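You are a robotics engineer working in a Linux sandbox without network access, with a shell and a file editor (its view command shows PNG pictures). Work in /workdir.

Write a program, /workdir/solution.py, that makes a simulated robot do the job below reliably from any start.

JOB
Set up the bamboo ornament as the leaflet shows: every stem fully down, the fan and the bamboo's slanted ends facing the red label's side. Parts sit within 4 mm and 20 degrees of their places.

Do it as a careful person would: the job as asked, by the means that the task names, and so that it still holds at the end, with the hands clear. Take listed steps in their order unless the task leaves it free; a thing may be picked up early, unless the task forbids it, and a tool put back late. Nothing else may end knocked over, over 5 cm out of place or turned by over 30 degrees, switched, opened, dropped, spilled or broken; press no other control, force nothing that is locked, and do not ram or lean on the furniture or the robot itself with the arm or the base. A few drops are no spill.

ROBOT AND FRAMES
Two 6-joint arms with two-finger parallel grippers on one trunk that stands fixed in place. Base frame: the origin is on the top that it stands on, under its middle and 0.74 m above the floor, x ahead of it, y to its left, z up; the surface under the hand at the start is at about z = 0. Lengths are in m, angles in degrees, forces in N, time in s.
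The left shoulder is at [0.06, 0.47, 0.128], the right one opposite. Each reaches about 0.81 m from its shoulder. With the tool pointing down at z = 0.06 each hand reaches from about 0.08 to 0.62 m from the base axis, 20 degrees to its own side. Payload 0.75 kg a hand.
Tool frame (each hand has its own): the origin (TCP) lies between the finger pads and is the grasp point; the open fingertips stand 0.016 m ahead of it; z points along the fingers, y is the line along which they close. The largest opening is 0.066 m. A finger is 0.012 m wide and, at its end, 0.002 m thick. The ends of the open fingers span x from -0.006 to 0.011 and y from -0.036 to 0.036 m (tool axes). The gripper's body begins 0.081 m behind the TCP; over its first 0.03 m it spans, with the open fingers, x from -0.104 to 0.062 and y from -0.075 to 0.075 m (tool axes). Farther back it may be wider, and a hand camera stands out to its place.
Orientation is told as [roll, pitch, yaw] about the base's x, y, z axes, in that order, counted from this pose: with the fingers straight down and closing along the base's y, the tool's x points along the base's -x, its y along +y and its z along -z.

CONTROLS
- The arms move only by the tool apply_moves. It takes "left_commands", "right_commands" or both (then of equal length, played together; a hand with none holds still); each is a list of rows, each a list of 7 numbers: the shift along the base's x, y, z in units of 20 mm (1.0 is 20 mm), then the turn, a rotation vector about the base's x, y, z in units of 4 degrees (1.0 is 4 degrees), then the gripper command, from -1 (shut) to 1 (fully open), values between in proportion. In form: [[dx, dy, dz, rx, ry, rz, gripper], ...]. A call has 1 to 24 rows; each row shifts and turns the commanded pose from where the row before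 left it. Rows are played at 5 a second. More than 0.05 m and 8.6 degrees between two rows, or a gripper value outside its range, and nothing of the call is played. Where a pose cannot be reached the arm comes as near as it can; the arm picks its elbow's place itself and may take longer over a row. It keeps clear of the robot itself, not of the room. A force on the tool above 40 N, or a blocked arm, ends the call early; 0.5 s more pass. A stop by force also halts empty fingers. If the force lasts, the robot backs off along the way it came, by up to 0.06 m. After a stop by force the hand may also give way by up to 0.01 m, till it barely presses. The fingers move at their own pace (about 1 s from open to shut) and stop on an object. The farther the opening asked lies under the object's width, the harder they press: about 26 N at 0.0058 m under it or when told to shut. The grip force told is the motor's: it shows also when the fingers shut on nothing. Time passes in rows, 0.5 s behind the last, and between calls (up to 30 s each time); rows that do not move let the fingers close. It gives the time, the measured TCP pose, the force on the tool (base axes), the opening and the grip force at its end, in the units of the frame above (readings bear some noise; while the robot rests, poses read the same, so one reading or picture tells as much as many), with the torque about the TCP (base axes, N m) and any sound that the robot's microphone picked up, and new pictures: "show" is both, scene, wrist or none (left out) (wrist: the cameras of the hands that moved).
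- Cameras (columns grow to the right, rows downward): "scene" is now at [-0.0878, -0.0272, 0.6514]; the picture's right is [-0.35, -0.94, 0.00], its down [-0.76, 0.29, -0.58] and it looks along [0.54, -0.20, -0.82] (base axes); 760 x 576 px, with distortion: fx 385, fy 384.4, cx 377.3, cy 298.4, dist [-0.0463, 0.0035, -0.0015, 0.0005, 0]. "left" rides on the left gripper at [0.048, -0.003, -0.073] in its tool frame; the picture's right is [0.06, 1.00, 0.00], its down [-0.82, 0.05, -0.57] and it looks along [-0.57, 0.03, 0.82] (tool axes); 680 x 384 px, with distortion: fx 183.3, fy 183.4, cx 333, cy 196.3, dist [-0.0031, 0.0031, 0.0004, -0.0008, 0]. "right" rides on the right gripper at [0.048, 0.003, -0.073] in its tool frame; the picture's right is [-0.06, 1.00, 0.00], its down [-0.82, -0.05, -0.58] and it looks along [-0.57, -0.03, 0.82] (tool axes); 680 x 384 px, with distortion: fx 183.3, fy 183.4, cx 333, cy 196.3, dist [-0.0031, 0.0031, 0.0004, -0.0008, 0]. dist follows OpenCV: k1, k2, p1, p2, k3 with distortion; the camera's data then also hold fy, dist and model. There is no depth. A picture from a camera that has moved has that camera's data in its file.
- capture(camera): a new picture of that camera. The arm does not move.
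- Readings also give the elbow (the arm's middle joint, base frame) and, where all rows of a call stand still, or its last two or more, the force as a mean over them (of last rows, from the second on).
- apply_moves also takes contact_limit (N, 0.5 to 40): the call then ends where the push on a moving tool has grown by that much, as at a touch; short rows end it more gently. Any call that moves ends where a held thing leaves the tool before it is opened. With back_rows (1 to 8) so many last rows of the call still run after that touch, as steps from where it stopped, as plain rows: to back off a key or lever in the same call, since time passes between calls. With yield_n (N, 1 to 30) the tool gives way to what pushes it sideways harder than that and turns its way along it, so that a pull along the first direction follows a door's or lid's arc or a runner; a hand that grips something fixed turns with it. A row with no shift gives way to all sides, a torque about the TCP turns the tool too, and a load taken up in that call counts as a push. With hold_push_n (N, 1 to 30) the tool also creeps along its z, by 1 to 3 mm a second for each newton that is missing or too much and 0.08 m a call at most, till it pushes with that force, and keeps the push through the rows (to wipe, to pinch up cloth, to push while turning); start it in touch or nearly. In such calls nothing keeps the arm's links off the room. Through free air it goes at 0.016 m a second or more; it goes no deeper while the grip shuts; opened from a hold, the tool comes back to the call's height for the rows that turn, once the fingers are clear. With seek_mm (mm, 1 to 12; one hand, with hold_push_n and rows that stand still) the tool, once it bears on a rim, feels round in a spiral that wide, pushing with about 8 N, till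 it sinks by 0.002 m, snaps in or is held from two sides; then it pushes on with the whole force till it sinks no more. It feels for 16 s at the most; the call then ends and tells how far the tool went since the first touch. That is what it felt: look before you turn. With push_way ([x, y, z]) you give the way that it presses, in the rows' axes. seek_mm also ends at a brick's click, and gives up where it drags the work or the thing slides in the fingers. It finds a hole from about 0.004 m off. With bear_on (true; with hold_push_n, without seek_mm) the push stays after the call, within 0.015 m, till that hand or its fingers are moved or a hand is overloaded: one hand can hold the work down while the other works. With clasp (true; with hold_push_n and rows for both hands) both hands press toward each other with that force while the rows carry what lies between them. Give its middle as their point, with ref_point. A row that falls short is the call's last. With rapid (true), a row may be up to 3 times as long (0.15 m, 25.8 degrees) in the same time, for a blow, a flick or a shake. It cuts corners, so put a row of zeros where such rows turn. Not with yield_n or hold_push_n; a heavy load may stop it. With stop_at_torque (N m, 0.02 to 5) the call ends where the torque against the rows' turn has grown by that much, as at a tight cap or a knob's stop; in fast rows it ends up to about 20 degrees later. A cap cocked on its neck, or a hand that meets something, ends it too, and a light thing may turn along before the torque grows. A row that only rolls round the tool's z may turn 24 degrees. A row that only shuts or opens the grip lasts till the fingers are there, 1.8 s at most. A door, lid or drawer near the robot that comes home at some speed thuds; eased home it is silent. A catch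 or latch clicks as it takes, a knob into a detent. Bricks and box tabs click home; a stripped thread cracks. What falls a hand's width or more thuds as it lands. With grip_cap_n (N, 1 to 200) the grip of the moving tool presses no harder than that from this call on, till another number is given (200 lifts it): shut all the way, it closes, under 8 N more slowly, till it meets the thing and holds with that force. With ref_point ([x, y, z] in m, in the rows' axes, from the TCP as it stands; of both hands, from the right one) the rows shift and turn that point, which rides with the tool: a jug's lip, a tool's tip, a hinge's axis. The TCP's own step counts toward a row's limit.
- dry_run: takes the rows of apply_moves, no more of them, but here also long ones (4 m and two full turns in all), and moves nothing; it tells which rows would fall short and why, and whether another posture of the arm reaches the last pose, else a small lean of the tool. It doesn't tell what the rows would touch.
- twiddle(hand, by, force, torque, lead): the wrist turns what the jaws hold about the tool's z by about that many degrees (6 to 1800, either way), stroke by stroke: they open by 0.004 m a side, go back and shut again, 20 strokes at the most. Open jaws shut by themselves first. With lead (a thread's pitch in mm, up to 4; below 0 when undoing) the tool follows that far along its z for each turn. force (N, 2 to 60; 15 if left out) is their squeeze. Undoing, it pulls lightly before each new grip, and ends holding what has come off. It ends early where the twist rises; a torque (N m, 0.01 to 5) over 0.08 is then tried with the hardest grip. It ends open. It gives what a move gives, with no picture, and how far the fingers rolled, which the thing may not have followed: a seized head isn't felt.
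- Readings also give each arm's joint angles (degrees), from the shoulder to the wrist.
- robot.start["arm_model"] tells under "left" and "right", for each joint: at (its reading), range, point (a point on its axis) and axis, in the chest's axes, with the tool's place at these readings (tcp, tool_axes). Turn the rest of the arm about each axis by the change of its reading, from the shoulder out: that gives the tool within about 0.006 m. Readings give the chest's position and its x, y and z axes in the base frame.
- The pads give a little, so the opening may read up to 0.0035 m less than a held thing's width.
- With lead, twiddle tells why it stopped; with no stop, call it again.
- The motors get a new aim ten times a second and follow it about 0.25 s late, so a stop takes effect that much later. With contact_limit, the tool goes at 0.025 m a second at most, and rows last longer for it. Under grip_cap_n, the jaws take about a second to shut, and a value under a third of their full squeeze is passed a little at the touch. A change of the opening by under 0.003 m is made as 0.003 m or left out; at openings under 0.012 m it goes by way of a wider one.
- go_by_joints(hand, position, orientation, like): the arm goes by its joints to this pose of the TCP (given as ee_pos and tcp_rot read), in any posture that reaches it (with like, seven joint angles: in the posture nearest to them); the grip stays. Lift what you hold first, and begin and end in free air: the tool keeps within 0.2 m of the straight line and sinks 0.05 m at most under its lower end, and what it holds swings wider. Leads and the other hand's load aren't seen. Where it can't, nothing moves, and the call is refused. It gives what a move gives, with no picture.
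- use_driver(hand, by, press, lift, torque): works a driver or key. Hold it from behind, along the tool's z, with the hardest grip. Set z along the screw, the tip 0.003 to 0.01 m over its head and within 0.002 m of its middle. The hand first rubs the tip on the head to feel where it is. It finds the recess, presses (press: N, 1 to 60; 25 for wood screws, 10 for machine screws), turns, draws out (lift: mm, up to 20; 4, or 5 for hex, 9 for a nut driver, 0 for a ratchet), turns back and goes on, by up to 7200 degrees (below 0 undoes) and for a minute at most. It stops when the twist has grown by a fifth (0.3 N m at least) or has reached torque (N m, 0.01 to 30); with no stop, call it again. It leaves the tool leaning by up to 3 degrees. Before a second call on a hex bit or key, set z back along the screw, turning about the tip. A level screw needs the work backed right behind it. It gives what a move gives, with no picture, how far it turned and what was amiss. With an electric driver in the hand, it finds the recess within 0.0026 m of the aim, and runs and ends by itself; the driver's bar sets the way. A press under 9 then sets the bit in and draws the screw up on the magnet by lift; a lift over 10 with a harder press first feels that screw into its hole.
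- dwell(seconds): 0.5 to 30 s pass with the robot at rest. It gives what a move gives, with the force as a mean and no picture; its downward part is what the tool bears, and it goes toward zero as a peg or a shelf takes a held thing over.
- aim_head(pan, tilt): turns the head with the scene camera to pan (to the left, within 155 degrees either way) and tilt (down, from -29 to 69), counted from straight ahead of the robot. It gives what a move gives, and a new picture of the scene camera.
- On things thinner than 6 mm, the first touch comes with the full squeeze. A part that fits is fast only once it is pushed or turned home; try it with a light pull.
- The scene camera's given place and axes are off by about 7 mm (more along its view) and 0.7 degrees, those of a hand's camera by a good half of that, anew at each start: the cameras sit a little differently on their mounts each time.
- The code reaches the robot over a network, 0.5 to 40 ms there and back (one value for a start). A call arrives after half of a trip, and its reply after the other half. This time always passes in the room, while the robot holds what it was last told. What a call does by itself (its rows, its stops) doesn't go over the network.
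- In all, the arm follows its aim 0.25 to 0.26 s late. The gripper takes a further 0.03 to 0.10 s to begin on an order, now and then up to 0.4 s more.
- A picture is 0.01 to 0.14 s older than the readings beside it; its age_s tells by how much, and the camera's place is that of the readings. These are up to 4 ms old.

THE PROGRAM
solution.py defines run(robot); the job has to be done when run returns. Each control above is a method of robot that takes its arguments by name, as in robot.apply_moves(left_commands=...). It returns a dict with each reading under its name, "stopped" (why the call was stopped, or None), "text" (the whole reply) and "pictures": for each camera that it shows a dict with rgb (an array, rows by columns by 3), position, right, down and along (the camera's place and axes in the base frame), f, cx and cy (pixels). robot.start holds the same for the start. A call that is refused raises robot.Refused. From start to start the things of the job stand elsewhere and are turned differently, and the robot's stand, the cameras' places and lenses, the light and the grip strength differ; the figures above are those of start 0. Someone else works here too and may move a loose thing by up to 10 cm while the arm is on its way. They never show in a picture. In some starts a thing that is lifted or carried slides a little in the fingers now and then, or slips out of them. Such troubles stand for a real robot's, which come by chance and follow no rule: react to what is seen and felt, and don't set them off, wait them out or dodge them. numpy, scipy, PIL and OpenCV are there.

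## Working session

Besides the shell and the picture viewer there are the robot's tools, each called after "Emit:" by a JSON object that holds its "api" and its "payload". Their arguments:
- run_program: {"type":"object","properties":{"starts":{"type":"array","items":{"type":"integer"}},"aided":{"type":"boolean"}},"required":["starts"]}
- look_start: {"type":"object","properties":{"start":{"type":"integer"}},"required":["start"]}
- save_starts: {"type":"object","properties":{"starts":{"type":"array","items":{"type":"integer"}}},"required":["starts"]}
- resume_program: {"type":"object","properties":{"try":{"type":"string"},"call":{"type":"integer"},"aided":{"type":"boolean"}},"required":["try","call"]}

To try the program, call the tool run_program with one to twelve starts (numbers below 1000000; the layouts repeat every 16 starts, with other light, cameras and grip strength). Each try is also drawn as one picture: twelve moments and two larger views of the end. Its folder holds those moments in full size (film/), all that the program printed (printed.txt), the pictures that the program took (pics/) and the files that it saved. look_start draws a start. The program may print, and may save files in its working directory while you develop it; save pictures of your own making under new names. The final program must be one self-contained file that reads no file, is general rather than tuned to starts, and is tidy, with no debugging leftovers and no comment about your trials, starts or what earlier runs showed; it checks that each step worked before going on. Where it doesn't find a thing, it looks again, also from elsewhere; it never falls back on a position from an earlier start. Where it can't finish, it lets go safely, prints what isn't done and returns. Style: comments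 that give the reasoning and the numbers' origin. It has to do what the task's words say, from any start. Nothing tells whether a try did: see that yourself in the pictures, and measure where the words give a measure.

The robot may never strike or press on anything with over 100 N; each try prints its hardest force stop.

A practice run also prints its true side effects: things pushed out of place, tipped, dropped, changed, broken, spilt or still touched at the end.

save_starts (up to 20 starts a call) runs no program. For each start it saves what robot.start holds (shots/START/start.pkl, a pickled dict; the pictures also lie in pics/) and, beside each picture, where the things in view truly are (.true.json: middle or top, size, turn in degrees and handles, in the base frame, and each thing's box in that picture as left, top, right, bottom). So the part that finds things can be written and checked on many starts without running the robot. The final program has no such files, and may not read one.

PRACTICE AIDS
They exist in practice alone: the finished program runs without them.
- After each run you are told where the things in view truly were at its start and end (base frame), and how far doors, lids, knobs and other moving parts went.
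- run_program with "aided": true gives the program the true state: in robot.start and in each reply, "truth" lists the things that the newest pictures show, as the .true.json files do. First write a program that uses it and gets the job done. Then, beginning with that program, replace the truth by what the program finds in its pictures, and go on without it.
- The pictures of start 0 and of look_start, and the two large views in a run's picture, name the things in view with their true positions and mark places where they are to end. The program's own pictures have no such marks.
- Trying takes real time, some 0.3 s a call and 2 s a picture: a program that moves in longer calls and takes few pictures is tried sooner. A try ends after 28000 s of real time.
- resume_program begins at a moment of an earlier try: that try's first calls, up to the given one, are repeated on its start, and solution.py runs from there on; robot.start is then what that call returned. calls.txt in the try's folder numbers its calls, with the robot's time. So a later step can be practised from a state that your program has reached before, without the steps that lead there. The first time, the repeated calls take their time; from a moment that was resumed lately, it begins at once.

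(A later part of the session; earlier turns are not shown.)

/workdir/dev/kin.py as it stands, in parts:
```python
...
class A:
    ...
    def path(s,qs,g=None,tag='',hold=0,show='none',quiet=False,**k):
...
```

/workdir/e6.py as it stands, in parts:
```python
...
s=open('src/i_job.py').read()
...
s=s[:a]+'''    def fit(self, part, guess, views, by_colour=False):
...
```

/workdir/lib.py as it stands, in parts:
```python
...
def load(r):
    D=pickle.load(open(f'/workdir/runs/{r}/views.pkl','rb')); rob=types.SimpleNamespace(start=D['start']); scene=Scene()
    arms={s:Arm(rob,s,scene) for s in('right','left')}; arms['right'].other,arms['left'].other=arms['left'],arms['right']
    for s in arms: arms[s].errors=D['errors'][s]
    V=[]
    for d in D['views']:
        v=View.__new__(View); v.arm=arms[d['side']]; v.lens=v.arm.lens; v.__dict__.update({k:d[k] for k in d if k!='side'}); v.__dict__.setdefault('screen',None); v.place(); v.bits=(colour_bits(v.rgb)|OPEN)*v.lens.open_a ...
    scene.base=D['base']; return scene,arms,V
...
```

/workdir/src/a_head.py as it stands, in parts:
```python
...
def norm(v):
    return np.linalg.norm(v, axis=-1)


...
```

```bash
cd /workdir && cat > t91.py <<'E'
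import pickle,glob,numpy as np,sys,os
H={'short bamboo':[(17,5)],'middle bamboo':[(-17,5)],'tall bamboo':[(0,40)],'pine sprig':[(51,44),(-51,44)],'berry sprig':[(55,-8)],'plum blossom sprig':[(-55,-8)],'gold fan':[(28,-46)],'purple kale rosette':[(-28,-46)]}
Z={'pine sprig':.099,'berry sprig':.094,'plum blossom sprig':.098,'gold fan':.08,'purple kale rosette':.073}
for d in sorted(glob.glob('runs/0[12]*')):
    if not os.path.exists(d+'/views.pkl'): continue
    P=pickle.load(open(d+'/views.pkl','rb'))
    hist={}; b=None
    for n,v in enumerate(P['views']):
        T=v.get('truth')
        if not T: continue
        bb=[t for t in T if t['name']=='ornament base']
        if bb: b=bb[0]
        if b is None: continue
        a=np.radians(b['yaw']); R=np.array([[np.cos(a),np.sin(a)],[-np.sin(a),np.cos(a)]])
        for t in T:
            if t['name'] in Z:
                l=R@(np.array(t['centre'][:2])-b['centre'][:2])*1000
                h=min(H[t['name']],key=lambda h:np.linalg.norm(l-h)); o=l-h
                if np.linalg.norm(o)<12 and t['centre'][2]<Z[t['name']]+.02:
                    hist.setdefault((t['name'],h),[]).append((n,v.get('tag'),t.get('tilt'),round((t['centre'][2]-Z[t['name']])*1000),o.round(0)))
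    for k,h in hist.items():
        if any(x[2]>=2 and x[3]<=1 for x in h):
            last=None; s=[]
            for x in h:
                if (x[2],x[3])!=last: s.append('v%d %s t%s z%d %s'%x); last=(x[2],x[3])
            print(d[5:],k,' | '.join(s))
E
python t91.py
```

```text
012_start0 ('purple kale rosette', (-28, -46)) v104 insert t6 z11 [-2. -2.] | v106 insert t5 z0 [2. 1.]
012_start15 ('pine sprig', (-51, 44)) v115 insert t0 z11 [ 0. -2.] | v117 insert t6 z0 [ 3. -4.] | v290 take_stock t0 z0 [-1. -1.] | v302 take_stock t4 z0 [-1.  3.]
012_start15 ('pine sprig', (51, 44)) v146 insert t1 z9 [-0. -2.] | v148 insert t0 z0 [-0.  0.] | v280 search t3 z0 [2. 0.] | v290 take_stock t0 z0 [-0. -0.] | v302 take_stock t5 z0 [4. 2.]
012_start15 ('plum blossom sprig', (-55, -8)) v172 insert t3 z9 [ 3. -2.] | v173 insert t3 z8 [ 3. -2.] | v174 insert t0 z0 [-0. -0.] | v302 take_stock t3 z0 [0. 3.]
018_start65 ('berry sprig', (55, -8)) v90 insert t0 z10 [-1.  1.] | v92 insert t0 z0 [0. 1.] | v137 insert t6 z0 [-3.  4.] | v142 insert t7 z1 [-4.  3.] | v143 search t6 z0 [-3.  2.]
019_start101 ('berry sprig', (55, -8)) v75 insert t1 z8 [1. 0.] | v77 insert t0 z0 [0. 0.] | v81 search t4 z0 [3. 2.]
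019_start81 ('pine sprig', (-51, 44)) v61 insert t0 z12 [ 0. -1.] | v62 insert t0 z11 [ 0. -1.] | v63 insert t4 z0 [-3.  2.]
019_start86 ('pine sprig', (-51, 44)) v74 insert t0 z12 [0. 0.] | v76 insert t0 z0 [0. 0.] | v92 search t6 z0 [-4.  3.] | v151 insert t0 z11 [-0.  0.] | v153 insert t0 z0 [-0.  0.]
019_start97 ('pine sprig', (51, 44)) v89 insert t1 z11 [ 0. -1.] | v91 insert t6 z0 [-4.  4.]
019_start97 ('berry sprig', (55, -8)) v136 insert t1 z11 [ 0. -0.] | v138 insert t0 z0 [0. 1.] | v162 search t6 z0 [3. 3.]
019_start97 ('gold fan', (28, -46)) v156 insert t1 z11 [-0. -1.] | v158 insert t0 z0 [ 1. -1.] | v162 search t2 z0 [ 1. -1.]
020_start113 ('plum blossom sprig', (-55, -8)) v87 insert t1 z12 [-1.  1.] | v89 insert t3 z0 [ 0. -3.]
021_start124 ('plum blossom sprig', (-55, -8)) v97 insert t1 z12 [-1.  1.] | v99 insert t5 z0 [ 3. -4.]
021_start134 ('pine sprig', (51, 44)) v82 insert t0 z13 [-1. -1.] | v84 insert t4 z0 [-3. -1.] | v94 insert t1 z12 [-0. -0.] | v96 insert t0 z0 [-0. -1.]
022_start157 ('pine sprig', (51, 44)) v65 insert t2 z9 [ 1. -3.] | v67 insert t4 z0 [ 1. -4.]
023_start168 ('pine sprig', (51, 44)) v85 insert t3 z13 [ 1. -3.] | v87 insert t4 z0 [ 0. -3.]
```

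```bash
cd /workdir && cat src/d_arm.py
```

```text
# ---------------------------------------------------------------- moving an arm

class Arm:
    """One arm. Its readings are off by some mm and degrees; `errors` holds what explains that:
    six joint offsets, a shift of the shoulder, and a shift and a turn of the camera on its mount.
    Everything outside this class is in true poses and true joint angles."""

    ERROR_SIZES = np.r_[np.array([1, 0.5, 0.5, 2.5, 1.5, 2.5]) * DEG, [2.5 * MM] * 3,
                        [3 * MM] * 3, [0.4 * DEG] * 3]
    LEVERS = np.array([0.6, 0.6, 0.5, 0.25, 0.3, 0.13])  # how far each joint moves the hand, m/rad
    # A joint sags under its command by this much for each metre of lever that the arm's weight has
    # on it, and friction holds it till the command leads it by SLACK (both measured as command less
    # reading; the slack on the low side, as too much of it would make the joint overshoot).
    SOFTNESS = np.array([0, 2.15, 2.0, 4.5, 2.3, 0]) * DEG
    SLACK = np.array([0.22, 0.55, 0.38, 0.05, 0.05, 0.28]) * DEG

    def __init__(self, robot, side, scene):
        self.robot, self.side, self.scene = robot, side, scene
        self.other, self.errors = None, np.zeros(len(self.ERROR_SIZES))
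        self.opening = WIDEST  # as told to the fingers
        self.load = None       # the Part in the fingers
        self.held_width = 0    # their opening when they took it
        self.ahead = []        # tool poses that it is about to take; the other arm keeps off them
        self.shunned = []      # postures in which a step has gone wrong
        # The robot keeps the hand, taken as wide open, out of this (mapped with dry_run).
        self.guard = cylinder(shift(SHOULDERS[side] * [1, 1, 0]), 119, (0, 88))
        self.take_reading(robot.start)
        self.lead = np.zeros(6)  # where each joint's command lies within its slack
        picture = robot.start["pictures"][side]
        axes = np.array([picture["right"], picture["down"], picture["along"]]).T
        camera = pose(Rotation.from_matrix(axes).as_matrix(), picture["position"])
        self.mount = inverse(self.reading[1]) @ camera
        self.lens = Lens(picture)

    def take_reading(self, reply):
        joints = np.delete(reply[self.side + "_joint angles"], 2) * DEG
        if self.side == "left":
            joints *= [-1, 1, 1, -1, 1, -1]  # its rolling joints count the other way
        rotation = Rotation.from_euler("xyz", reply[self.side + "_tcp_rot"], degrees=True)
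        self.reading = joints, pose(rotation.as_matrix() @ np.diag([-1, 1, -1]),
                                    reply[self.side + "_ee_pos"])
        self.width = reply[self.side + "_gripper_width"]
        self.force = np.array(reply[self.side + "_wrist_force"])

    def true_tool(self, joints, read_tool, errors):
        shoulder = SHOULDERS[self.side]
        return (links(joints + errors[:6], shoulder + errors[6:9])[0]
                @ inverse(links(joints, shoulder)[0]) @ read_tool)

    @property
    def shoulder(self):
        return SHOULDERS[self.side] + self.errors[6:9]

    @property
    def camera(self):
        """The camera's pose on the tool."""
        return self.mount @ twist(self.errors[9:])

    @property
    def tool(self):
        return self.true_tool(*self.reading, self.errors)

    @property
    def q(self):
        return posture(self.tool, self.shoulder)[0]

    def on_tool(self):
        """The balls that ride on the tool as it is now, its load among them."""
        balls = gripper_balls(self.width)
        return np.vstack([balls, self.load.balls_in(self.load.grip)]) if self.load else balls

    def balls(self, tools, on_tool):
        """Centres and radii of the arm in all of these poses together."""
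        centres, radii = arm_balls(posture(np.array(tools), self.shoulder)[0], self.shoulder, on_tool)
        return centres.reshape(-1, 3), np.tile(radii, len(tools))

    def claim(self):
        """The room that the other arm has to leave to this one."""
        return self.balls([self.tool] + self.ahead, self.on_tool())

    def screen(self, ahead=()):
        """What of it may hide something from the other arm's camera."""
        return self.balls([self.tool, *ahead], gripper_balls(self.width))

    def clearance(self, q, on_tool=None, solids=None, shun_other=True):
        """The least gap to anything in postures q. Parts far from the TCP count as a little
        bigger, since a degree or two of sag moves them more."""
        on_tool = self.on_tool() if on_tool is None else on_tool
        centres, radii = arm_balls(q, self.shoulder, on_tool)
        count = len(on_tool)
        radii[:count] += 0.03 * norm(on_tool[:, :3])
        gap = gaps(centres, radii, self.scene.obstacles() if solids is None else solids,
                   self.other.claim() if shun_other else None).min(-1)
        own = norm(centres[..., :count:3, None, :] - centres[..., None, -4:, :])
        read_tool, hand = links(q - self.errors[:6], SHOULDERS[self.side])[0], gripper_balls(WIDEST)
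        return np.min([gap, (own - radii[:count:3, None] - radii[-4:]).min((-1, -2)),
                       gaps(carry(read_tool, hand[:, :3]), hand[:, 3], [self.guard]).min(-1)], 0)

    def call(self, control, **arguments):
        try:
            reply = getattr(self.robot, control)(**arguments)
        except self.robot.Refused as refusal:
            raise Trouble(f"the robot refused a move: {refusal}") from None
        self.take_reading(reply)
        self.other.take_reading(reply)
        return reply

    def sag(self, q):
        """The weight counts as one part at the hand's middle and 0.35 of that at the elbow."""
        tool, elbow, wrist = links(q[:, None] + 1e-4 * np.vstack([np.zeros(6), np.eye(6)]), self.shoulder)
        height = 0.35 * elbow[..., 2] + wrist[..., 2] + 0.1 * tool[..., 2, 2]
        return self.SOFTNESS * (height[:, 1:] - height[:, :1]) / 1e-4

    def follow(self, postures, picture=False):
        """Moves through these postures. The rows count from where the arm is read to be, and allow
        for the change in its sag. Where a joint turns round, its command crosses the slack at once."""
        path, leads = np.vstack([self.q, postures]), [self.lead]
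        for step in np.diff(path, axis=0):
            leads.append(np.clip(leads[-1] + 10 * step, -self.SLACK, self.SLACK))
        aims = links(path + leads + self.sag(path) - self.errors[:6], SHOULDERS[self.side])[0]
        rows = []
        for step in difference(aims[:-1], aims[1:]) / ([20 * MM] * 3 + [4 * DEG] * 3):
            count = int(max(norm(step[:3]) / 2.4, norm(step[3:]) / 2.1)) + 1  # within a row's limits
            rows += [[*map(float, step / count), self.grip_command]] * count
        self.lead = np.zeros(6)
        view = self.play(rows, picture)
        # A joint that has not stirred has taken up its part of the move in its slack.
        stuck = np.abs(self.q - path[0]) < 0.15 * DEG
        self.lead = np.clip(leads[-1] + stuck * (path[-1] - self.q), -self.SLACK, self.SLACK)
        return view

    @property
    def grip_command(self):
        return float(np.clip(2 * self.opening / WIDEST - 1, -1, 1))

    def still(self, count):
        return [[0.0] * 6 + [self.grip_command]] * count

    def play(self, rows, picture=False):
        """Plays rows; gives a View from their end if asked. A stop, or a load lost, is Trouble."""
        rows = rows + self.still(2 if picture else 0)
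        for first in range(0, len(rows), 24):
            last = first + 24 >= len(rows)
            reply = self.call("apply_moves", show="wrist" if picture and last else "none",
                              **{self.side + "_commands": rows[first:first + 24]})
            if reply["stopped"]:
                raise Trouble(f"the {self.side} arm was stopped: {reply['stopped']}")
            if self.load and self.emptied():
                raise Trouble(f"the {self.load.kind.name} has slipped out of the fingers")
        return View(self, reply) if picture else None

    def look(self):
        return self.play([], picture=True)

    def line(self, goal, step=10 * MM):
        """Postures that take the tool straight to a pose."""
        start = self.tool
        way = difference(start, goal)
        count = int(np.ceil(max(norm(way[:3]) / step, norm(way[3:]) / (5 * DEG), 1)))
        steps = twist(np.linspace(0, 1, count + 1)[1:, None] * way)
        poses = pose(steps[:, :3, :3] @ start[:3, :3], steps[:, :3, 3] + start[:3, 3])
        return posture(poses, self.shoulder)[0]

    def glide(self, goal, picture=False):
        return self.follow(self.line(goal), picture)

    def nudge(self, offset):
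        self.glide(shift(offset) @ self.tool)

    def settle(self, goal, within):
        """Works the tool in on a pose, as friction leaves it short. `within`: mm along its axes."""
        before = np.zeros(3)
        for _ in range(5):
            miss = difference(ORIGIN, inverse(goal) @ self.tool)
            if (np.abs(miss[:3]) < np.multiply(within, MM)).all() and norm(miss[3:]) < 1.5 * DEG:
                return
            if miss[:3] @ unit(before) > max(0.8 * norm(before), 8 * MM):
                raise Trouble(f"something holds the {self.side} hand up")
            before = miss[:3]
            self.glide(goal)

    def lift(self, offset):
        """Moves by an offset, and on along it till the readings show that it has got there."""
        goal, way = self.tool[:3, 3] + offset, unit(offset)
        for _ in range(3):
            left = (goal - self.tool[:3, 3]) @ way
            if left < 3 * MM:
                return
            self.nudge(left * way)

    def touch_down(self):
        """Goes straight down till it meets something, by 0.36 m at the most."""
        rows = [[0, 0, -0.75, 0, 0, 0, self.grip_command]] * 24
        self.call("apply_moves", show="none", contact_limit=6, **{self.side + "_commands": rows})

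    def set_opening(self, opening):
        if abs(opening - self.opening) > 1 * MM:
            self.opening = min(opening, WIDEST)
            self.play(self.still(1))

    def grips(self, width):
        """Whether the shut fingers have met something about that wide. The pads give up to 3.5 mm,
        and a sprig's head is thinner in places than its outline."""
        return width - 9 * MM < self.width < width + 4 * MM

    def emptied(self):
        """Whether the fingers have lost their hold; on a good one they close by 1.2 mm at most."""
        return self.width < max(self.held_width - 4 * MM, 0.4 * MM)

    def clear_of(self, tool, least=0.0):
        """The pose nearest to the given one, and at least so much higher, that has 15 mm of room
        all round and a straight way to it that is nowhere tighter than there."""
        offsets = np.vstack([grid([-1, 0, 1], [-1, 0, 1], [0]) * side + height * Z for side in (10 * MM, 22 * MM)
                             for height in np.r_[0, 6, 12:140:16] * MM + least]
                            + [np.outer(np.r_[15:100:15] * -MM, tool[:3, 2]) + least * Z])
        q, room = posture(along(offsets, np.linspace(0, 1, 7)) @ tool, self.shoulder)
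        gap = self.clearance(q)
        lack = (np.maximum(15 * MM - gap[-1], 0) + 3 * np.maximum(gap[0] - gap.min(0), 0)
                + np.maximum(np.minimum(room[0], 0) - room.min(0), 0))
        return shift(offsets[(norm(offsets) + 15 * lack).argmin()]) @ tool

    def get_clear(self):
        for enough in (10 * MM, 4 * MM, 0):
            if self.clearance(self.q) < enough:
                self.glide(self.clear_of(self.tool))

    def route(self, goal, rng):
        """Postures from here to a goal, joined by straight runs in the joints that keep clear of
        everything. A tree of runs grows from either end toward random stops till the two meet."""
        ends = np.array([self.q, goal])
        on_tool, solids = self.on_tool(), self.scene.obstacles()
        at_ends = self.clearance(ends, on_tool, solids)
        if at_ends[1] < 0 or (goal < LOWEST - 3 * DEG).any() or (goal > HIGHEST + 3 * DEG).any():
            raise NoWay(f"the {self.side} arm cannot be where it should go")

        def reach(a, b):
            """Gives b if the run from a to b is free, else a posture short of what blocks it.
            Near its ends a way may be as tight as they are; it has to open up from there."""
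            q = np.linspace(a, b, int(np.abs(b - a) @ self.LEVERS / (15 * MM)) + 3)
            away = norm((q[:, None] - ends) * self.LEVERS)
            needed = np.minimum((at_ends - 3 * MM + 0.06 * care * away).min(1), care * 18 * MM)
            blocked = self.clearance(q, on_tool, solids) < needed
            return q[int(0.7 * blocked.argmax())] if blocked.any() else b

        def grow(tree, stop):
            way = min(tree, key=lambda way: norm((way[-1] - stop) * self.LEVERS))
            tree.append(way + [reach(way[-1], stop)])
            return tree[-1]

        def shortened(way):
            for _ in range(50):
                a, b = np.sort(rng.integers(0, len(way) - 1, 2))
                cut = [way[n] + rng.choice([n == b, rng.random()]) * (way[n + 1] - way[n]) for n in (a, b)]
                if a < b and reach(*cut) is cut[1]:
                    way = way[:a + 1] + cut + way[b + 1:]
                    way = [q for q, before in zip(way, [np.inf] + way) if norm(q - before) > 1e-6]
            return np.array(way)

        care = 1
        if reach(ends[0], goal) is goal:
            return ends
        # The stops lie around the straight way, mostly above it, and ever farther out. From under
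        # the other arm the only way out may be backward, so some lie behind the tool.
        count = 600
        share = np.clip(rng.uniform(-0.4, 1.4, (count, 1)), 0, 1)
        size, spread = rng.uniform(0.1, 1, (count, 1)), np.linspace(0.5, 3, count)[:, None]
        tools = links(ends[0] * (1 - share) + ends[1] * share, self.shoulder)[0]
        up = np.where(rng.random((count, 1)) < 0.2, -tools[:, :3, 2], Z)
        tools[:, :3, 3] += size * (spread * rng.normal(0, 0.05, (count, 3)) + 0.2 * up)
        tools = tools @ twist(size * spread * rng.normal(0, [0] * 3 + [0.25] * 3, (count, 6)))
        trees = [[ends[0]]], [[ends[1]]]
        for n, stop in enumerate(np.clip(posture(tools, self.shoulder)[0], LOWEST, HIGHEST)):
            care = np.interp(n, [200, count], [1, 0.4])  # a tight way is better than none
            first = grow(trees[n % 2], stop)
            second = grow(trees[1 - n % 2], first[-1])
            if second[-1] is first[-1]:
                way = first + second[-2::-1]
                return shortened(way[::-1] if n % 2 else way)
        raise NoWay(f"no free way for the {self.side} arm")

    def travel(self, goal, picture=False):
        """Goes to a posture around the obstacles, slowly at both ends and where it is tight."""
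        self.get_clear()
        way = self.route(goal, self.scene.rng)
        fine = np.vstack([np.linspace(a, b, 30)[1:] for a, b in zip(way, way[1:])])
        fine = np.vstack([way[:1], fine])
        tools = links(fine, self.shoulder)[0]
        steps = difference(tools[:-1], tools[1:])
        # A row is at most 32 mm, 7.5 degrees of the tool and 10 degrees of any joint.
        rows = np.max([norm(steps[:, :3]) / (32 * MM), norm(steps[:, 3:]) / (7.5 * DEG),
                       np.abs(np.diff(fine, axis=0)).max(1) / (10 * DEG)], 0)
        time = np.r_[0, np.cumsum(rows * np.interp(self.clearance(fine[1:]), [18 * MM, AMPLE], [1.7, 1]))]
        pace = np.minimum(1, 0.4 * (1 + np.arange(int(time[-1]) + 3)))
        pace = np.minimum(pace, pace[::-1])
        ticks = np.cumsum(pace) / pace.sum() * time[-1]
        postures = np.stack([np.interp(ticks, time, joint) for joint in fine.T], 1)
        return self.follow(postures, picture)

    def park(self):
        """Goes high over its own side of the table, out of the other arm's way."""
        tool = shift([0.27, SHOULDERS[self.side][1], 0.36]) @ tool_facing(0, 0)
        goal = posture(tool, self.shoulder)[0]
        if np.abs(goal - self.q).max() > 6 * DEG:
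            self.travel(goal)

    def make_room(self):
        """Sends the other arm away. If this one bars its way, this one goes first."""
        try:
            self.other.park()
        except NoWay:
            self.park()
            self.other.park()
```

```bash
cd /workdir && for r in 019_start81 019_start97 020_start113 021_start124 021_start134 022_start157 023_start168; do echo "## $r"; grep -n -B4 -A1 -E "tilt [3-7]/[0-9] .*col" runs/$r/log.txt | cut -c1-200 | head -24; done; grep -n "LET_GO\b" src/*.py | head -20
```

```text
## 019_start81
82-      fit#62 short [36, 37, 38, 39, 40] 0.91/216  [ 0.3 -0.8 -0.1 -0.8 -0.1  1. ] TRUE [ 0.2 -1.   0.5] tilt 0/1 yaw 175.0/176 col 0.43
83-      fit#63 middl [36, 37, 38, 39, 40] 0.93/279  [ 0.1  0.4 -0.2  0.   0.1  1.1] TRUE [0.5 0.1 0.2] tilt 0/0 yaw 177.0/177 col 0.48
84-      fit#64 pine  [36, 37, 38, 39, 40] 1.10/53  [ 0.  -1.1  0.2 -1.5  0.1  0. ] TRUE [1.8 1.  1.5] tilt 90/87 yaw 32.0/28 col 0.46
85-      fit#65 pine  [36, 37, 38, 39, 40] 1.32/54  [ 0.3 -0.9 -0.5  0.   0.   0. ] TRUE [ 0.4 -1.4  0.4] tilt 90/90 yaw -106.0/-107 col 0.22
86:      fit#66 berry [36, 37, 38, 39, 40] 1.34/55  [ 0.6 -0.2 -0.   0.2 -0.9  0. ] TRUE [ 0.7 -1.2 -0.4] tilt 6/2 yaw -120.0/13 col 0.19
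87-      fit#67 plum  [36, 37, 38, 39, 40] 0.90/29  [-0.   0.6 -0.   1.1  0.1  0. ] TRUE [ 1.7 -0.6  2.2] tilt 15/15 yaw -120.0/-59 col -0.06
--
162-      fit#108 pine  [61, 62] 0.80/163  [ 4.  -0.5 -0.3  1.   3.6  0. ] TRUE [ 0.5 -0.9 -1.4] tilt 0/3 yaw -154.0/170
163-      fit#109 pine  [61, 62] 0.79/167  [ 3.3  0.  -0.   0.5  3.1  0. ] TRUE [ 0.3 -0.2 -1.7] tilt 0/2 yaw -154.0/170
164-      fit#110 pine  [61, 62] 0.80/162  [ 4.1 -0.5 -0.4  1.   3.6  0. ] TRUE [ 0.5 -0.9 -1.3] tilt 0/3 yaw -154.0/170
165-     sight -> foot [ -0.5  -0.1 -17.1] axis [ 0.6 -0.5]
166:      fit#111 pine  [63, 64] 0.82/173  [-0.1  0.1 -0.  -0.5 -1.4  0. ] TRUE [ 0.9 -1.5  0.1] tilt 4/2 yaw -156.0/170 col 0.44
167-     verify -> pine   z -0.0 yaw -10
--
193-     verify -> pine   z 1.3 yaw 180
194-[508 c211 cpu85 r88712] fill ================ 5 berry sprig
195-     first_grasp -> cost 0.6
196-[508 c211 cpu85 r88713] pick ('right', 'berry sprig', 'h98 t20 d0 az260', 'TRUE [ 1.   0.1 -0.4] tilt 6/2 yaw -120.0/13')
197:      fit#122 berry [77] 1.31/77  [ 1.7 -0.3  0.7  0.8 -0.2  0. ] TRUE [-0.7 -0.4 -1.1] tilt 6/3 yaw -120.0/13 col 0.45
198-       settle [ 0.8 -1.8  0.3 -0.2 -0.9 -0. ] 0 [ 0.8 -1.8  0.3 -0.2 -0.9 -0. ]
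--
297-      fit#164 short [117, 119, 118, 120] 0.73/329  [ 0.5 -0.5  0.6 -0.2 -0.   0.6] TRUE [ 0.4 -0.7 -0.2] tilt 0/0 yaw 175.0/176 col -0.22
298-      fit#165 middl [117, 119, 118, 120] 0.67/475  [-0.3 -0.4 -0.1 -0.3  0.1  1.2] TRUE [ 0.2 -0.2  0.1] tilt 0/0 yaw 177.0/177 col -0.20
299-      fit#166 tall  [119, 118, 117, 120] 0.89/519  [-0.1 -0.   0.6 -0.2 -0.4 -0.5] TRUE [-0.4  0.1 -0.1] tilt 0/0 yaw 175.0/175 col 0.09
## 019_start97
97-      fit#158 short [52, 53, 54, 55, 56] 0.60/129  [ 1.7  0.1  0.4  0.5  0.8 -1.8] TRUE [0.7 1.2 1.4] tilt 0/1 yaw -175.0/-175 col 0.06
98-      fit#159 middl [52, 53, 54, 55, 56] 0.74/226  [-0.  -0.8 -0.4  0.  -0.1  2.8] TRUE [ 0.1 -0.3  1. ] tilt 0/0 yaw 178.0/178 col 0.34
99-      fit#160 pine  [52, 53, 54, 55, 56] 0.90/190  [-0.3 -1.2  0.3 -0.4  0.3  0. ] TRUE [ 0.9 -0.2  1.3] tilt 90/90 yaw -106.0/-106 col -0.01
100-      fit#161 pine  [52, 53, 54, 55, 56] 0.70/150  [-0.7  1.1  1.1  1.   1.3  0. ] TRUE [-3.9 -0.1  8.2] tilt 90/84 yaw 32.0/-149 col 0.00
101:      fit#162 berry [52, 53, 54, 55, 56] 0.76/46  [ 0.4 -0.5  0.2 -1.3 -0.7  0. ] TRUE [ 0.6 -1.2  0.4] tilt 6/8 yaw -120.0/165 col -0.17
102-      fit#163 plum  [52, 53, 54, 55, 56] 0.12/22  [-0.4  0.2  0.1  0.4  0.5  0. ] TRUE [-13.1  82.   26.8] tilt 15/44 yaw -120.0/-141 col -0.33
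--
225-      fit#231 pine  [89, 90] 0.80/62  [ 2.4  1.7 -0.6  0.1  1.7  0. ] TRUE [ 1.4 -1.  -0.2] tilt 1/2 yaw -152.0/20
226-      fit#232 pine  [89, 90] 0.73/63  [ 2.5  1.7 -0.9  0.4  1.7  0. ] TRUE [ 1.4 -1.2  0.2] tilt 1/2 yaw -152.0/20
227-      fit#233 pine  [89, 90] 0.78/62  [ 2.   1.5 -0.9 -0.1  1.6  0. ] TRUE [ 1.2 -0.8  0.1] tilt 1/2 yaw -152.0/20
228-     sight -> foot [ -0.1  -0.1 -20.3] axis [-0.2  0.8]
229:      fit#234 pine  [91, 92] 0.72/108  [ 0.1 -0.1  1.3  0.7  0.1  0. ] TRUE [ 3.1 -2.8 -1.3] tilt 6/1 yaw -158.0/19 col 0.28
230-     verify -> pine   z 1.3 yaw -160
231-[745 c258 cpu174 r89003] fill ================ 5 berry sprig
232-     first_grasp -> cost 0.4
233-[745 c258 cpu175 r89003] pick ('right', 'berry sprig', 'h98 t10 d0 az90', 'TRUE [-0.8  0.6  0.7] tilt 6/6 yaw -120.0/165')
234:      fit#235 berry [93] 1.21/68  [-0.6 -0.3 -0.2 -0.1  0.1  0. ] TRUE [-1.5  0.4  0.8] tilt 6/7 yaw -120.0/165 col 0.50
235-       settle [-0.1 -2.4 -3.3 -0.   0.  -0.2] 0 [-0.1 -2.4 -3.3 -0.   0.  -0.2]
--
249-      fit#238 short [95, 96, 97, 98, 99] 0.42/65  [-0.8  0.1  1.2  1.4  0.5 -1. ] TRUE [-1.9  0.9  0.6] tilt 0/0 yaw -175.0/-175 col -0.30
250-      fit#239 middl [95, 96, 97, 98, 99] 0.57/65  [ 0.1 -1.2  0.5  0.6  0.1  3.4] TRUE [ 0.2 -0.8  0.1] tilt 0/1 yaw 178.0/179 col -0.27
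251-      fit#240 tall  [95, 96, 97, 98, 99] 0.25/165  [-1.3 -0.7 -0.1  0.4  0.5  2. ] TRUE [-1.6 -0.9  0.6] tilt 0/1 yaw -179.0/179 col -0.02
252-      fit#241 pine  [95, 96, 97, 98, 99] 0.67/72  [-0.7  0.1 -0.4 -0.2  0.3  0. ] TRUE [-0.3 -1.3  0. ] tilt 0/0 yaw 178.0/-151 col 0.22
253:      fit#242 pine  [95, 96, 97, 98, 99] 0.56/145  [ 1.8 -2.4 -1.3 -0.3  0.4  0. ] TRUE [ 0.7 -1.  -0. ] tilt 6/1 yaw -158.0/19 col 0.24
## 020_start113
163-     verify -> pine   z 0.7 yaw -10
164-[438 c191 cpu64 r95331] fill ================ 5 berry sprig
165-     first_grasp -> cost 0.5
166-[438 c191 cpu65 r95332] pick ('right', 'berry sprig', 'h98 t10 d0 az260', 'TRUE [ 0.6 -0.8 -0.5] tilt 6/2 yaw -120.0/8')
167:      fit#113 berry [71] 1.41/60  [ 1.  -0.7  0.5  0.6 -0.   0. ] TRUE [-0.5 -0.6 -1. ] tilt 6/2 yaw -120.0/8 col 0.52
168-       settle [-0.7 -1.7 -1.9 -0.4 -0.6 -0.2] 0 [-0.7 -1.7 -1.9 -0.4 -0.6 -0.2]
--
205-     sight -> foot [-0.6 -1.4 12.6] axis [-0.1 -0.3]
206-     lower (-0.2 2.1 8.6|2.6) (-1.1 -0.4 4.1|2.0) (0.0 0.1 0.7|3.2) (0.8 -0.1 -1.6|3.5) (0.8 -0.3 -5.9|2.3) (0.9 -0.3 -11.2|3.9) (0.9 -0.2 -16.1|2.8)
207-      fit#128 plum  [87, 88] 0.89/119  [ 0.3 -0.3  0.8 -0.2  0.6  0. ] TRUE [ 0.1  0.2 -1.7] tilt 1/1 yaw -27.0/-120
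208-     sight -> foot [  0.4  -1.3 -15.8] axis [ 0.3 -0.4]
209:      fit#129 plum  [90, 89] 0.98/139  [-0.  -0.2 -0.8  1.  -1.4  0. ] TRUE [0.3 0.4 1.4] tilt 3/2 yaw -23.0/-120 col 0.24
210-     verify -> plum   z -0.8 yaw 60
--
264-      fit#152 tall  [113, 114, 112, 111] 0.85/570  [ 0.1 -0.5  0.7 -0.5  0.  -0.7] TRUE [ 0.1 -0.2 -0. ] tilt 0/1 yaw -172.0/-173 col 0.13
265-      fit#153 pine  [112, 114, 113, 111] 0.90/157  [ 0.  -0.  -2.1  0.1  0.1  0. ] TRUE [ 0.5 -0.3  1.4] tilt 0/0 yaw 75.0/170 col 0.09
266-      fit#154 pine  [114, 113, 112] 0.81/85  [-0.1  0.  -0.6 -0.4 -0.   0. ] TRUE [0.5 0.3 0.3] tilt 0/1 yaw -141.0/79 col 0.24
267-      fit#155 berry [111, 113, 114, 112] 1.35/186  [-0.1 -0.  -1.2  0.  -0.3  0. ] TRUE [ 0.1 -0.3  0.6] tilt 0/0 yaw -68.0/59 col 0.58
268:      fit#156 plum  [111, 114, 112, 113] 0.91/168  [ 0.1 -0.1  0.5  0.3 -0.3  0. ] TRUE [0.5 0.3 0.9] tilt 3/2 yaw -23.0/-121 col 0.17
269-      fit#157 gold  [111, 113, 112] 0.93/106  [ 0.2 -0.2 -3.9  0.1 -0.2 -4.4] TRUE [-0.3 -0.8  3.5] tilt 0/1 yaw 178.0/174 col 0.35
## 021_start124
240-     sight -> foot [ 2.4  1.1 12.2] axis [-1.   0.2]
241-     lower (0.2 0.5 8.4|1.3) (-0.4 -0.2 3.5|2.1) (0.0 0.8 1.6|4.1) (-0.7 0.0 -2.5|3.1) (0.0 0.4 -6.4|3.4) (-0.2 0.5 -11.2|3.5) (-0.6 -0.3 -17.3|3.6)
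242-      fit#137 plum  [97, 98] 0.88/103  [ 0.3 -0.2  0.9 -0.2 -0.   0. ] TRUE [ 0.3 -0.6 -0.6] tilt 1/1 yaw 110.0/-174
243-     sight -> foot [ -0.6   0.1 -16.9] axis [-1.   0.2]
244:      fit#138 plum  [99, 100] 0.76/97  [ 0.1 -0.1 -0.3 -0.6 -1.   0. ] TRUE [2.4 2.9 0.9] tilt 5/1 yaw 108.0/-175 col -0.12
245-     verify -> plum   z -0.3 yaw 100
--
302-      fit#163 tall  [123, 122, 121, 124] 0.64/403  [ 0.  -0.1  0.4 -0.1 -0.  -1.4] TRUE [0.5 0.5 0.5] tilt 0/0 yaw 84.0/84 col -0.04
303-      fit#164 pine  [124, 121, 122, 123] 0.75/171  [-0.   0.1 -2.  -0.5 -0.6  0. ] TRUE [-0.9  0.1  1.2] tilt 0/1 yaw 112.0/-85 col 0.42
304-      fit#165 pine  [122, 123, 121] 1.00/94  [-0.1 -0.1 -1.9  0.5  0.2  0. ] TRUE [0.7 0.6 0.8] tilt 0/0 yaw 74.0/-25 col 0.20
305-      fit#166 berry [121, 122, 123] 1.30/104  [-0.  -0.  -1.7  0.3 -0.3  0. ] TRUE [ 0.2 -0.   0.1] tilt 0/0 yaw 148.0/25 col 0.66
306:      fit#167 plum  [124, 122, 123, 121] 0.82/156  [-0.1 -0.1 -1.4  2.2 -1.5  0. ] TRUE [-0.   0.3  2.3] tilt 5/3 yaw 108.0/-175 col 0.42
307:      fit#168 plum  [125, 124, 122, 123] 0.95/233  [-0.2 -0.1 -1.9  2.2 -1.4  0. ] TRUE [0.2 0.1 2.9] tilt 5/3 yaw 108.0/-175 col 0.37
308-      fit#169 gold  [124, 122, 121, 123] 0.86/140  [ 0.3  0.4 -2.7  1.1 -0.5 -0. ] TRUE [ 0.4 -1.4  1.6] tilt 0/1 yaw -95.0/-95 col 0.10
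## 021_start134
209-      fit#153 pine  [82, 83] 0.80/96  [ 0.7 -0.3 -2.4  0.2  0.1  0. ] TRUE [0.7 0.9 2.5] tilt 0/0 yaw 61.0/-153
210-      fit#154 pine  [82, 83] 0.81/96  [ 0.6 -0.2 -2.4  0.1 -0.1  0. ] TRUE [0.7 0.8 2.4] tilt 0/0 yaw 61.0/-153
211-      fit#155 pine  [82, 83] 0.79/95  [ 0.6 -0.2 -2.   0.1 -0.2  0. ] TRUE [0.8 0.8 2.1] tilt 0/0 yaw 61.0/-153
212-     sight -> foot [  0.6  -2.3 -18.8] axis [-0.  -0.2]
213:      fit#156 pine  [84, 85] 0.73/163  [ 0.4  0.4 -2.  -3.   1.8  0. ] TRUE [1.2 0.6 2.2] tilt 4/4 yaw 67.0/-152 col 0.64
214:      fit#157 pine  [84, 85, 86] 0.73/231  [ 0.4  0.4 -1.5 -2.8  1.5  0. ] TRUE [0.7 1.2 1.6] tilt 4/3 yaw 67.0/-152 col 0.77
215-      fit#158 block [87] 0.10/44  [-0.4 -0.3  0.   0.   0.  -2. ] 
216:      fit#159 pine  [84, 87, 85, 86] 0.81/319  [ 0.4  0.1 -1.5 -2.3  1.6  0. ] TRUE [ 0.3 -0.1  1.5] tilt 4/3 yaw 67.0/-152 col 0.78
217-     verify -> pine   z -1.5 yaw 120
218-     first_grasp -> cost 0.8
219-[557 c232 cpu95 r99019] pick ('right', 'pine sprig', 'h109 t20 d0 az80', 'TRUE [ 0.3 -0.1  1.5] tilt 4/3 yaw 67.0/-152')
220:      fit#160 pine  [88] 0.50/76  [-0.6  0.4  0.1  0.2  0.3  0. ] TRUE [-0.6 -0.   1.5] tilt 4/3 yaw 67.0/-152 col 0.27
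221-       settle [-0.1 -0.2 -1.  -0.4 -0.1 -0.1] 0 [-0.1 -0.2 -1.  -0.4 -0.1 -0.1]
## 022_start157
158-      fit#96 pine  [65, 66] 0.76/177  [-1.  -0.1 -0.5 -0.5 -0.   0. ] TRUE [-0.9  0.5 -1.8] tilt 2/1 yaw -161.0/137
159-      fit#97 pine  [65, 66] 0.77/177  [-1.  -0.2 -0.5 -0.4 -0.1  0. ] TRUE [-1.   0.5 -1.8] tilt 2/1 yaw -161.0/137
160-      fit#98 pine  [65, 66] 0.76/177  [-1.  -0.2 -0.6 -0.3 -0.2  0. ] TRUE [-1.   0.5 -1.7] tilt 2/1 yaw -161.0/137
161-     sight -> foot [ -0.4  -0.6 -19.3] axis [-1.3 -0.1]
162:      fit#99 pine  [67, 68] 0.72/195  [ 0.   0.1 -0.  -1.7  0.9  0. ] TRUE [-1.6  0.6  0. ] tilt 4/2 yaw -160.0/137 col 0.67
163-     verify -> pine   z -0.0 yaw -130
--
269-      fit#142 short [110, 109, 112, 111] 0.64/421  [-0.2 -0.1  0.4  0.   0.1  0.6] TRUE [ 0.3 -0.2  0.3] tilt 0/0 yaw -89.0/-88 col 0.08
270-      fit#143 middl [109, 111, 110, 112] 0.69/471  [ 0.6 -0.4 -0.2 -0.3 -0.2  1.3] TRUE [-0.2  0.3  0.4] tilt 0/0 yaw -100.0/-99 col 0.20
271-      fit#144 tall  [110, 111, 109, 112] 0.79/523  [-0.  -0.1  0.2 -0.2  0.3  0.2] TRUE [ 0.3 -0.   0.5] tilt 0/0 yaw -92.0/-91 col 0.20
272-      fit#145 pine  [109, 110, 111, 112] 0.87/152  [-0.   0.  -2.1 -0.1  0.   0. ] TRUE [-0.6  0.2  0.7] tilt 0/0 yaw 50.0/-23 col 0.37
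273:      fit#146 pine  [110, 109, 112, 111] 0.84/158  [ 0.1  0.  -0.8 -0.7  1.   0. ] TRUE [-0.1  0.4  0.9] tilt 4/3 yaw -160.0/137 col 0.23
274:      fit#147 pine  [113, 110, 109, 112] 0.98/198  [ 0.  -0.  -0.2 -0.4  1.2  0. ] TRUE [-0.3  0.3  0.3] tilt 4/3 yaw -160.0/137 col 0.60
275-      base False [0. 0. 0.]
276:      fit#148 pine  [114, 113, 110, 109] 0.94/260  [-0.  -0.2  1.4 -0.4  0.7  0. ] TRUE [-0.9  0.5 -1.3] tilt 4/3 yaw -160.0/137 col 0.48
277-      fit#149 berry [114, 110, 112, 109] 1.18/224  [-0.  -0.  -0.7  0.  -0.   0. ] TRUE [-0.6  0.4 -0. ] tilt 0/0 yaw 28.0/-43 col 0.29
## 023_start168
214-      fit#152 pine  [85, 86] 0.95/94  [ 0.3 -0.7 -1.4  1.6  2.2  0. ] TRUE [0.3 3.  1. ] tilt 3/3 yaw 99.0/-143
215-      fit#153 pine  [85, 86] 0.95/94  [ 0.4 -0.7 -1.5  1.6  2.2  0. ] TRUE [0.3 3.1 1.1] tilt 3/3 yaw 99.0/-143
216-      fit#154 pine  [85, 86] 0.94/93  [ 0.3 -0.7 -1.4  1.5  2.1  0. ] TRUE [0.3 3.  1. ] tilt 3/3 yaw 99.0/-143
217-     sight -> foot [ -1.    1.  -17.3] axis [2.2 0.3]
218:      fit#155 pine  [87, 88] 0.84/164  [ 0.1 -0.  -1.5 -1.1 -1.3  0. ] TRUE [0.1 2.6 1.6] tilt 4/2 yaw 105.0/-143 col 0.68
219-     verify -> pine   z -1.5 yaw 89
--
304-      fit#188 short [120, 121, 122, 123, 124] 1.01/72  [-0.2 -0.7  1.3  1.3 -0.2  0.5] TRUE [-0.6 -0.7 -0.6] tilt 0/1 yaw 133.0/134 col -0.08
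305-      fit#189 middl [120, 121, 122, 123, 124] 0.53/72  [ 1.1  0.3  0.5  0.5 -0.7 -1.5] TRUE [ 0.8 -1.3  0.6] tilt 0/1 yaw 123.0/122 col 0.02
306-      fit#190 tall  [120, 121, 122, 123, 124] 0.61/69  [ 0.5 -0.4  0.   0.2 -0.3 -2.2] TRUE [-1.  -0.1  0.5] tilt 0/1 yaw 127.0/124 col -0.20
307-      fit#191 pine  [120, 121, 122, 123, 124] 0.65/85  [ 0.1 -0.3 -0.6  0.1 -0.2  0. ] TRUE [-0.1  0.3  1.1] tilt 0/0 yaw 174.0/8 col 0.46
308:      fit#192 pine  [120, 121, 122, 123, 124] 0.84/133  [-0.8 -0.1  1.4 -0.6 -0.7  0. ] TRUE [-0.2  1.6  0.2] tilt 4/3 yaw 105.0/-144 col 0.30
309-      fit#193 berry [120, 121, 122, 123, 124] 0.85/39  [-0.  -0.  -0.   0.  -0.3  0. ] TRUE [-0.2 -0.6 -0.6] tilt 0/0 yaw -89.0/97 col 0.19
--
357-      fit#218 short [135, 136, 138, 137] 0.65/346  [-0.5 -0.1  0.5  0.1  0.3  1.1] TRUE [-0.2 -0.4  0.2] tilt 0/0 yaw 133.0/134 col 0.08
358-      fit#219 middl [138, 136, 137, 135] 0.65/491  [ 0.1 -0.5  0.7 -0.1 -0.   0.4] TRUE [-0.2 -0.8  0.3] tilt 0/0 yaw 123.0/124 col 0.18
359-      fit#220 tall  [136, 138, 137, 135] 0.76/449  [ 0.2 -0.7  0.2 -0.1  0.2  2.2] TRUE [-1.  -0.3  0.3] tilt 0/0 yaw 127.0/128 col -0.08
360-      fit#221 pine  [138, 136, 137] 0.90/109  [ 0.  -0.  -1.3  0.2  0.2  0. ] TRUE [-0.1  0.4  1.8] tilt 0/0 yaw 174.0/8 col 0.19
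361:      fit#222 pine  [135, 138, 137, 136] 0.88/146  [ 0.1 -0.2 -0.5  1.4 -1.2  0. ] TRUE [-0.  -0.   2.1] tilt 4/3 yaw 105.0/-144 col 0.28
362-      fit#223 berry [135, 137, 136, 138] 1.23/140  [ 0.  -0.  -0.8  0.1 -0.1  0. ] TRUE [-0.3 -0.4  0.3] tilt 0/0 yaw -89.0/97 col 0.52
src/h_plan.py:55:LET_GO = 12 * MM                # it is let go this far above its seat, and slides down the rest
src/h_plan.py:136:    return ease(arm, open_stages(seat @ along(Z, LET_GO) @ tools, width)
src/i_job.py:283:            if height < LET_GO - (HOLE_DEPTH - 2) * MM:
src/i_job.py:316:        self.attempt = {arm: tool_at(LET_GO)}
src/i_job.py:328:        arm.ahead = [tool_at(HOVER), tool_at(LET_GO), backed_off(tool_at(LET_GO))]
```

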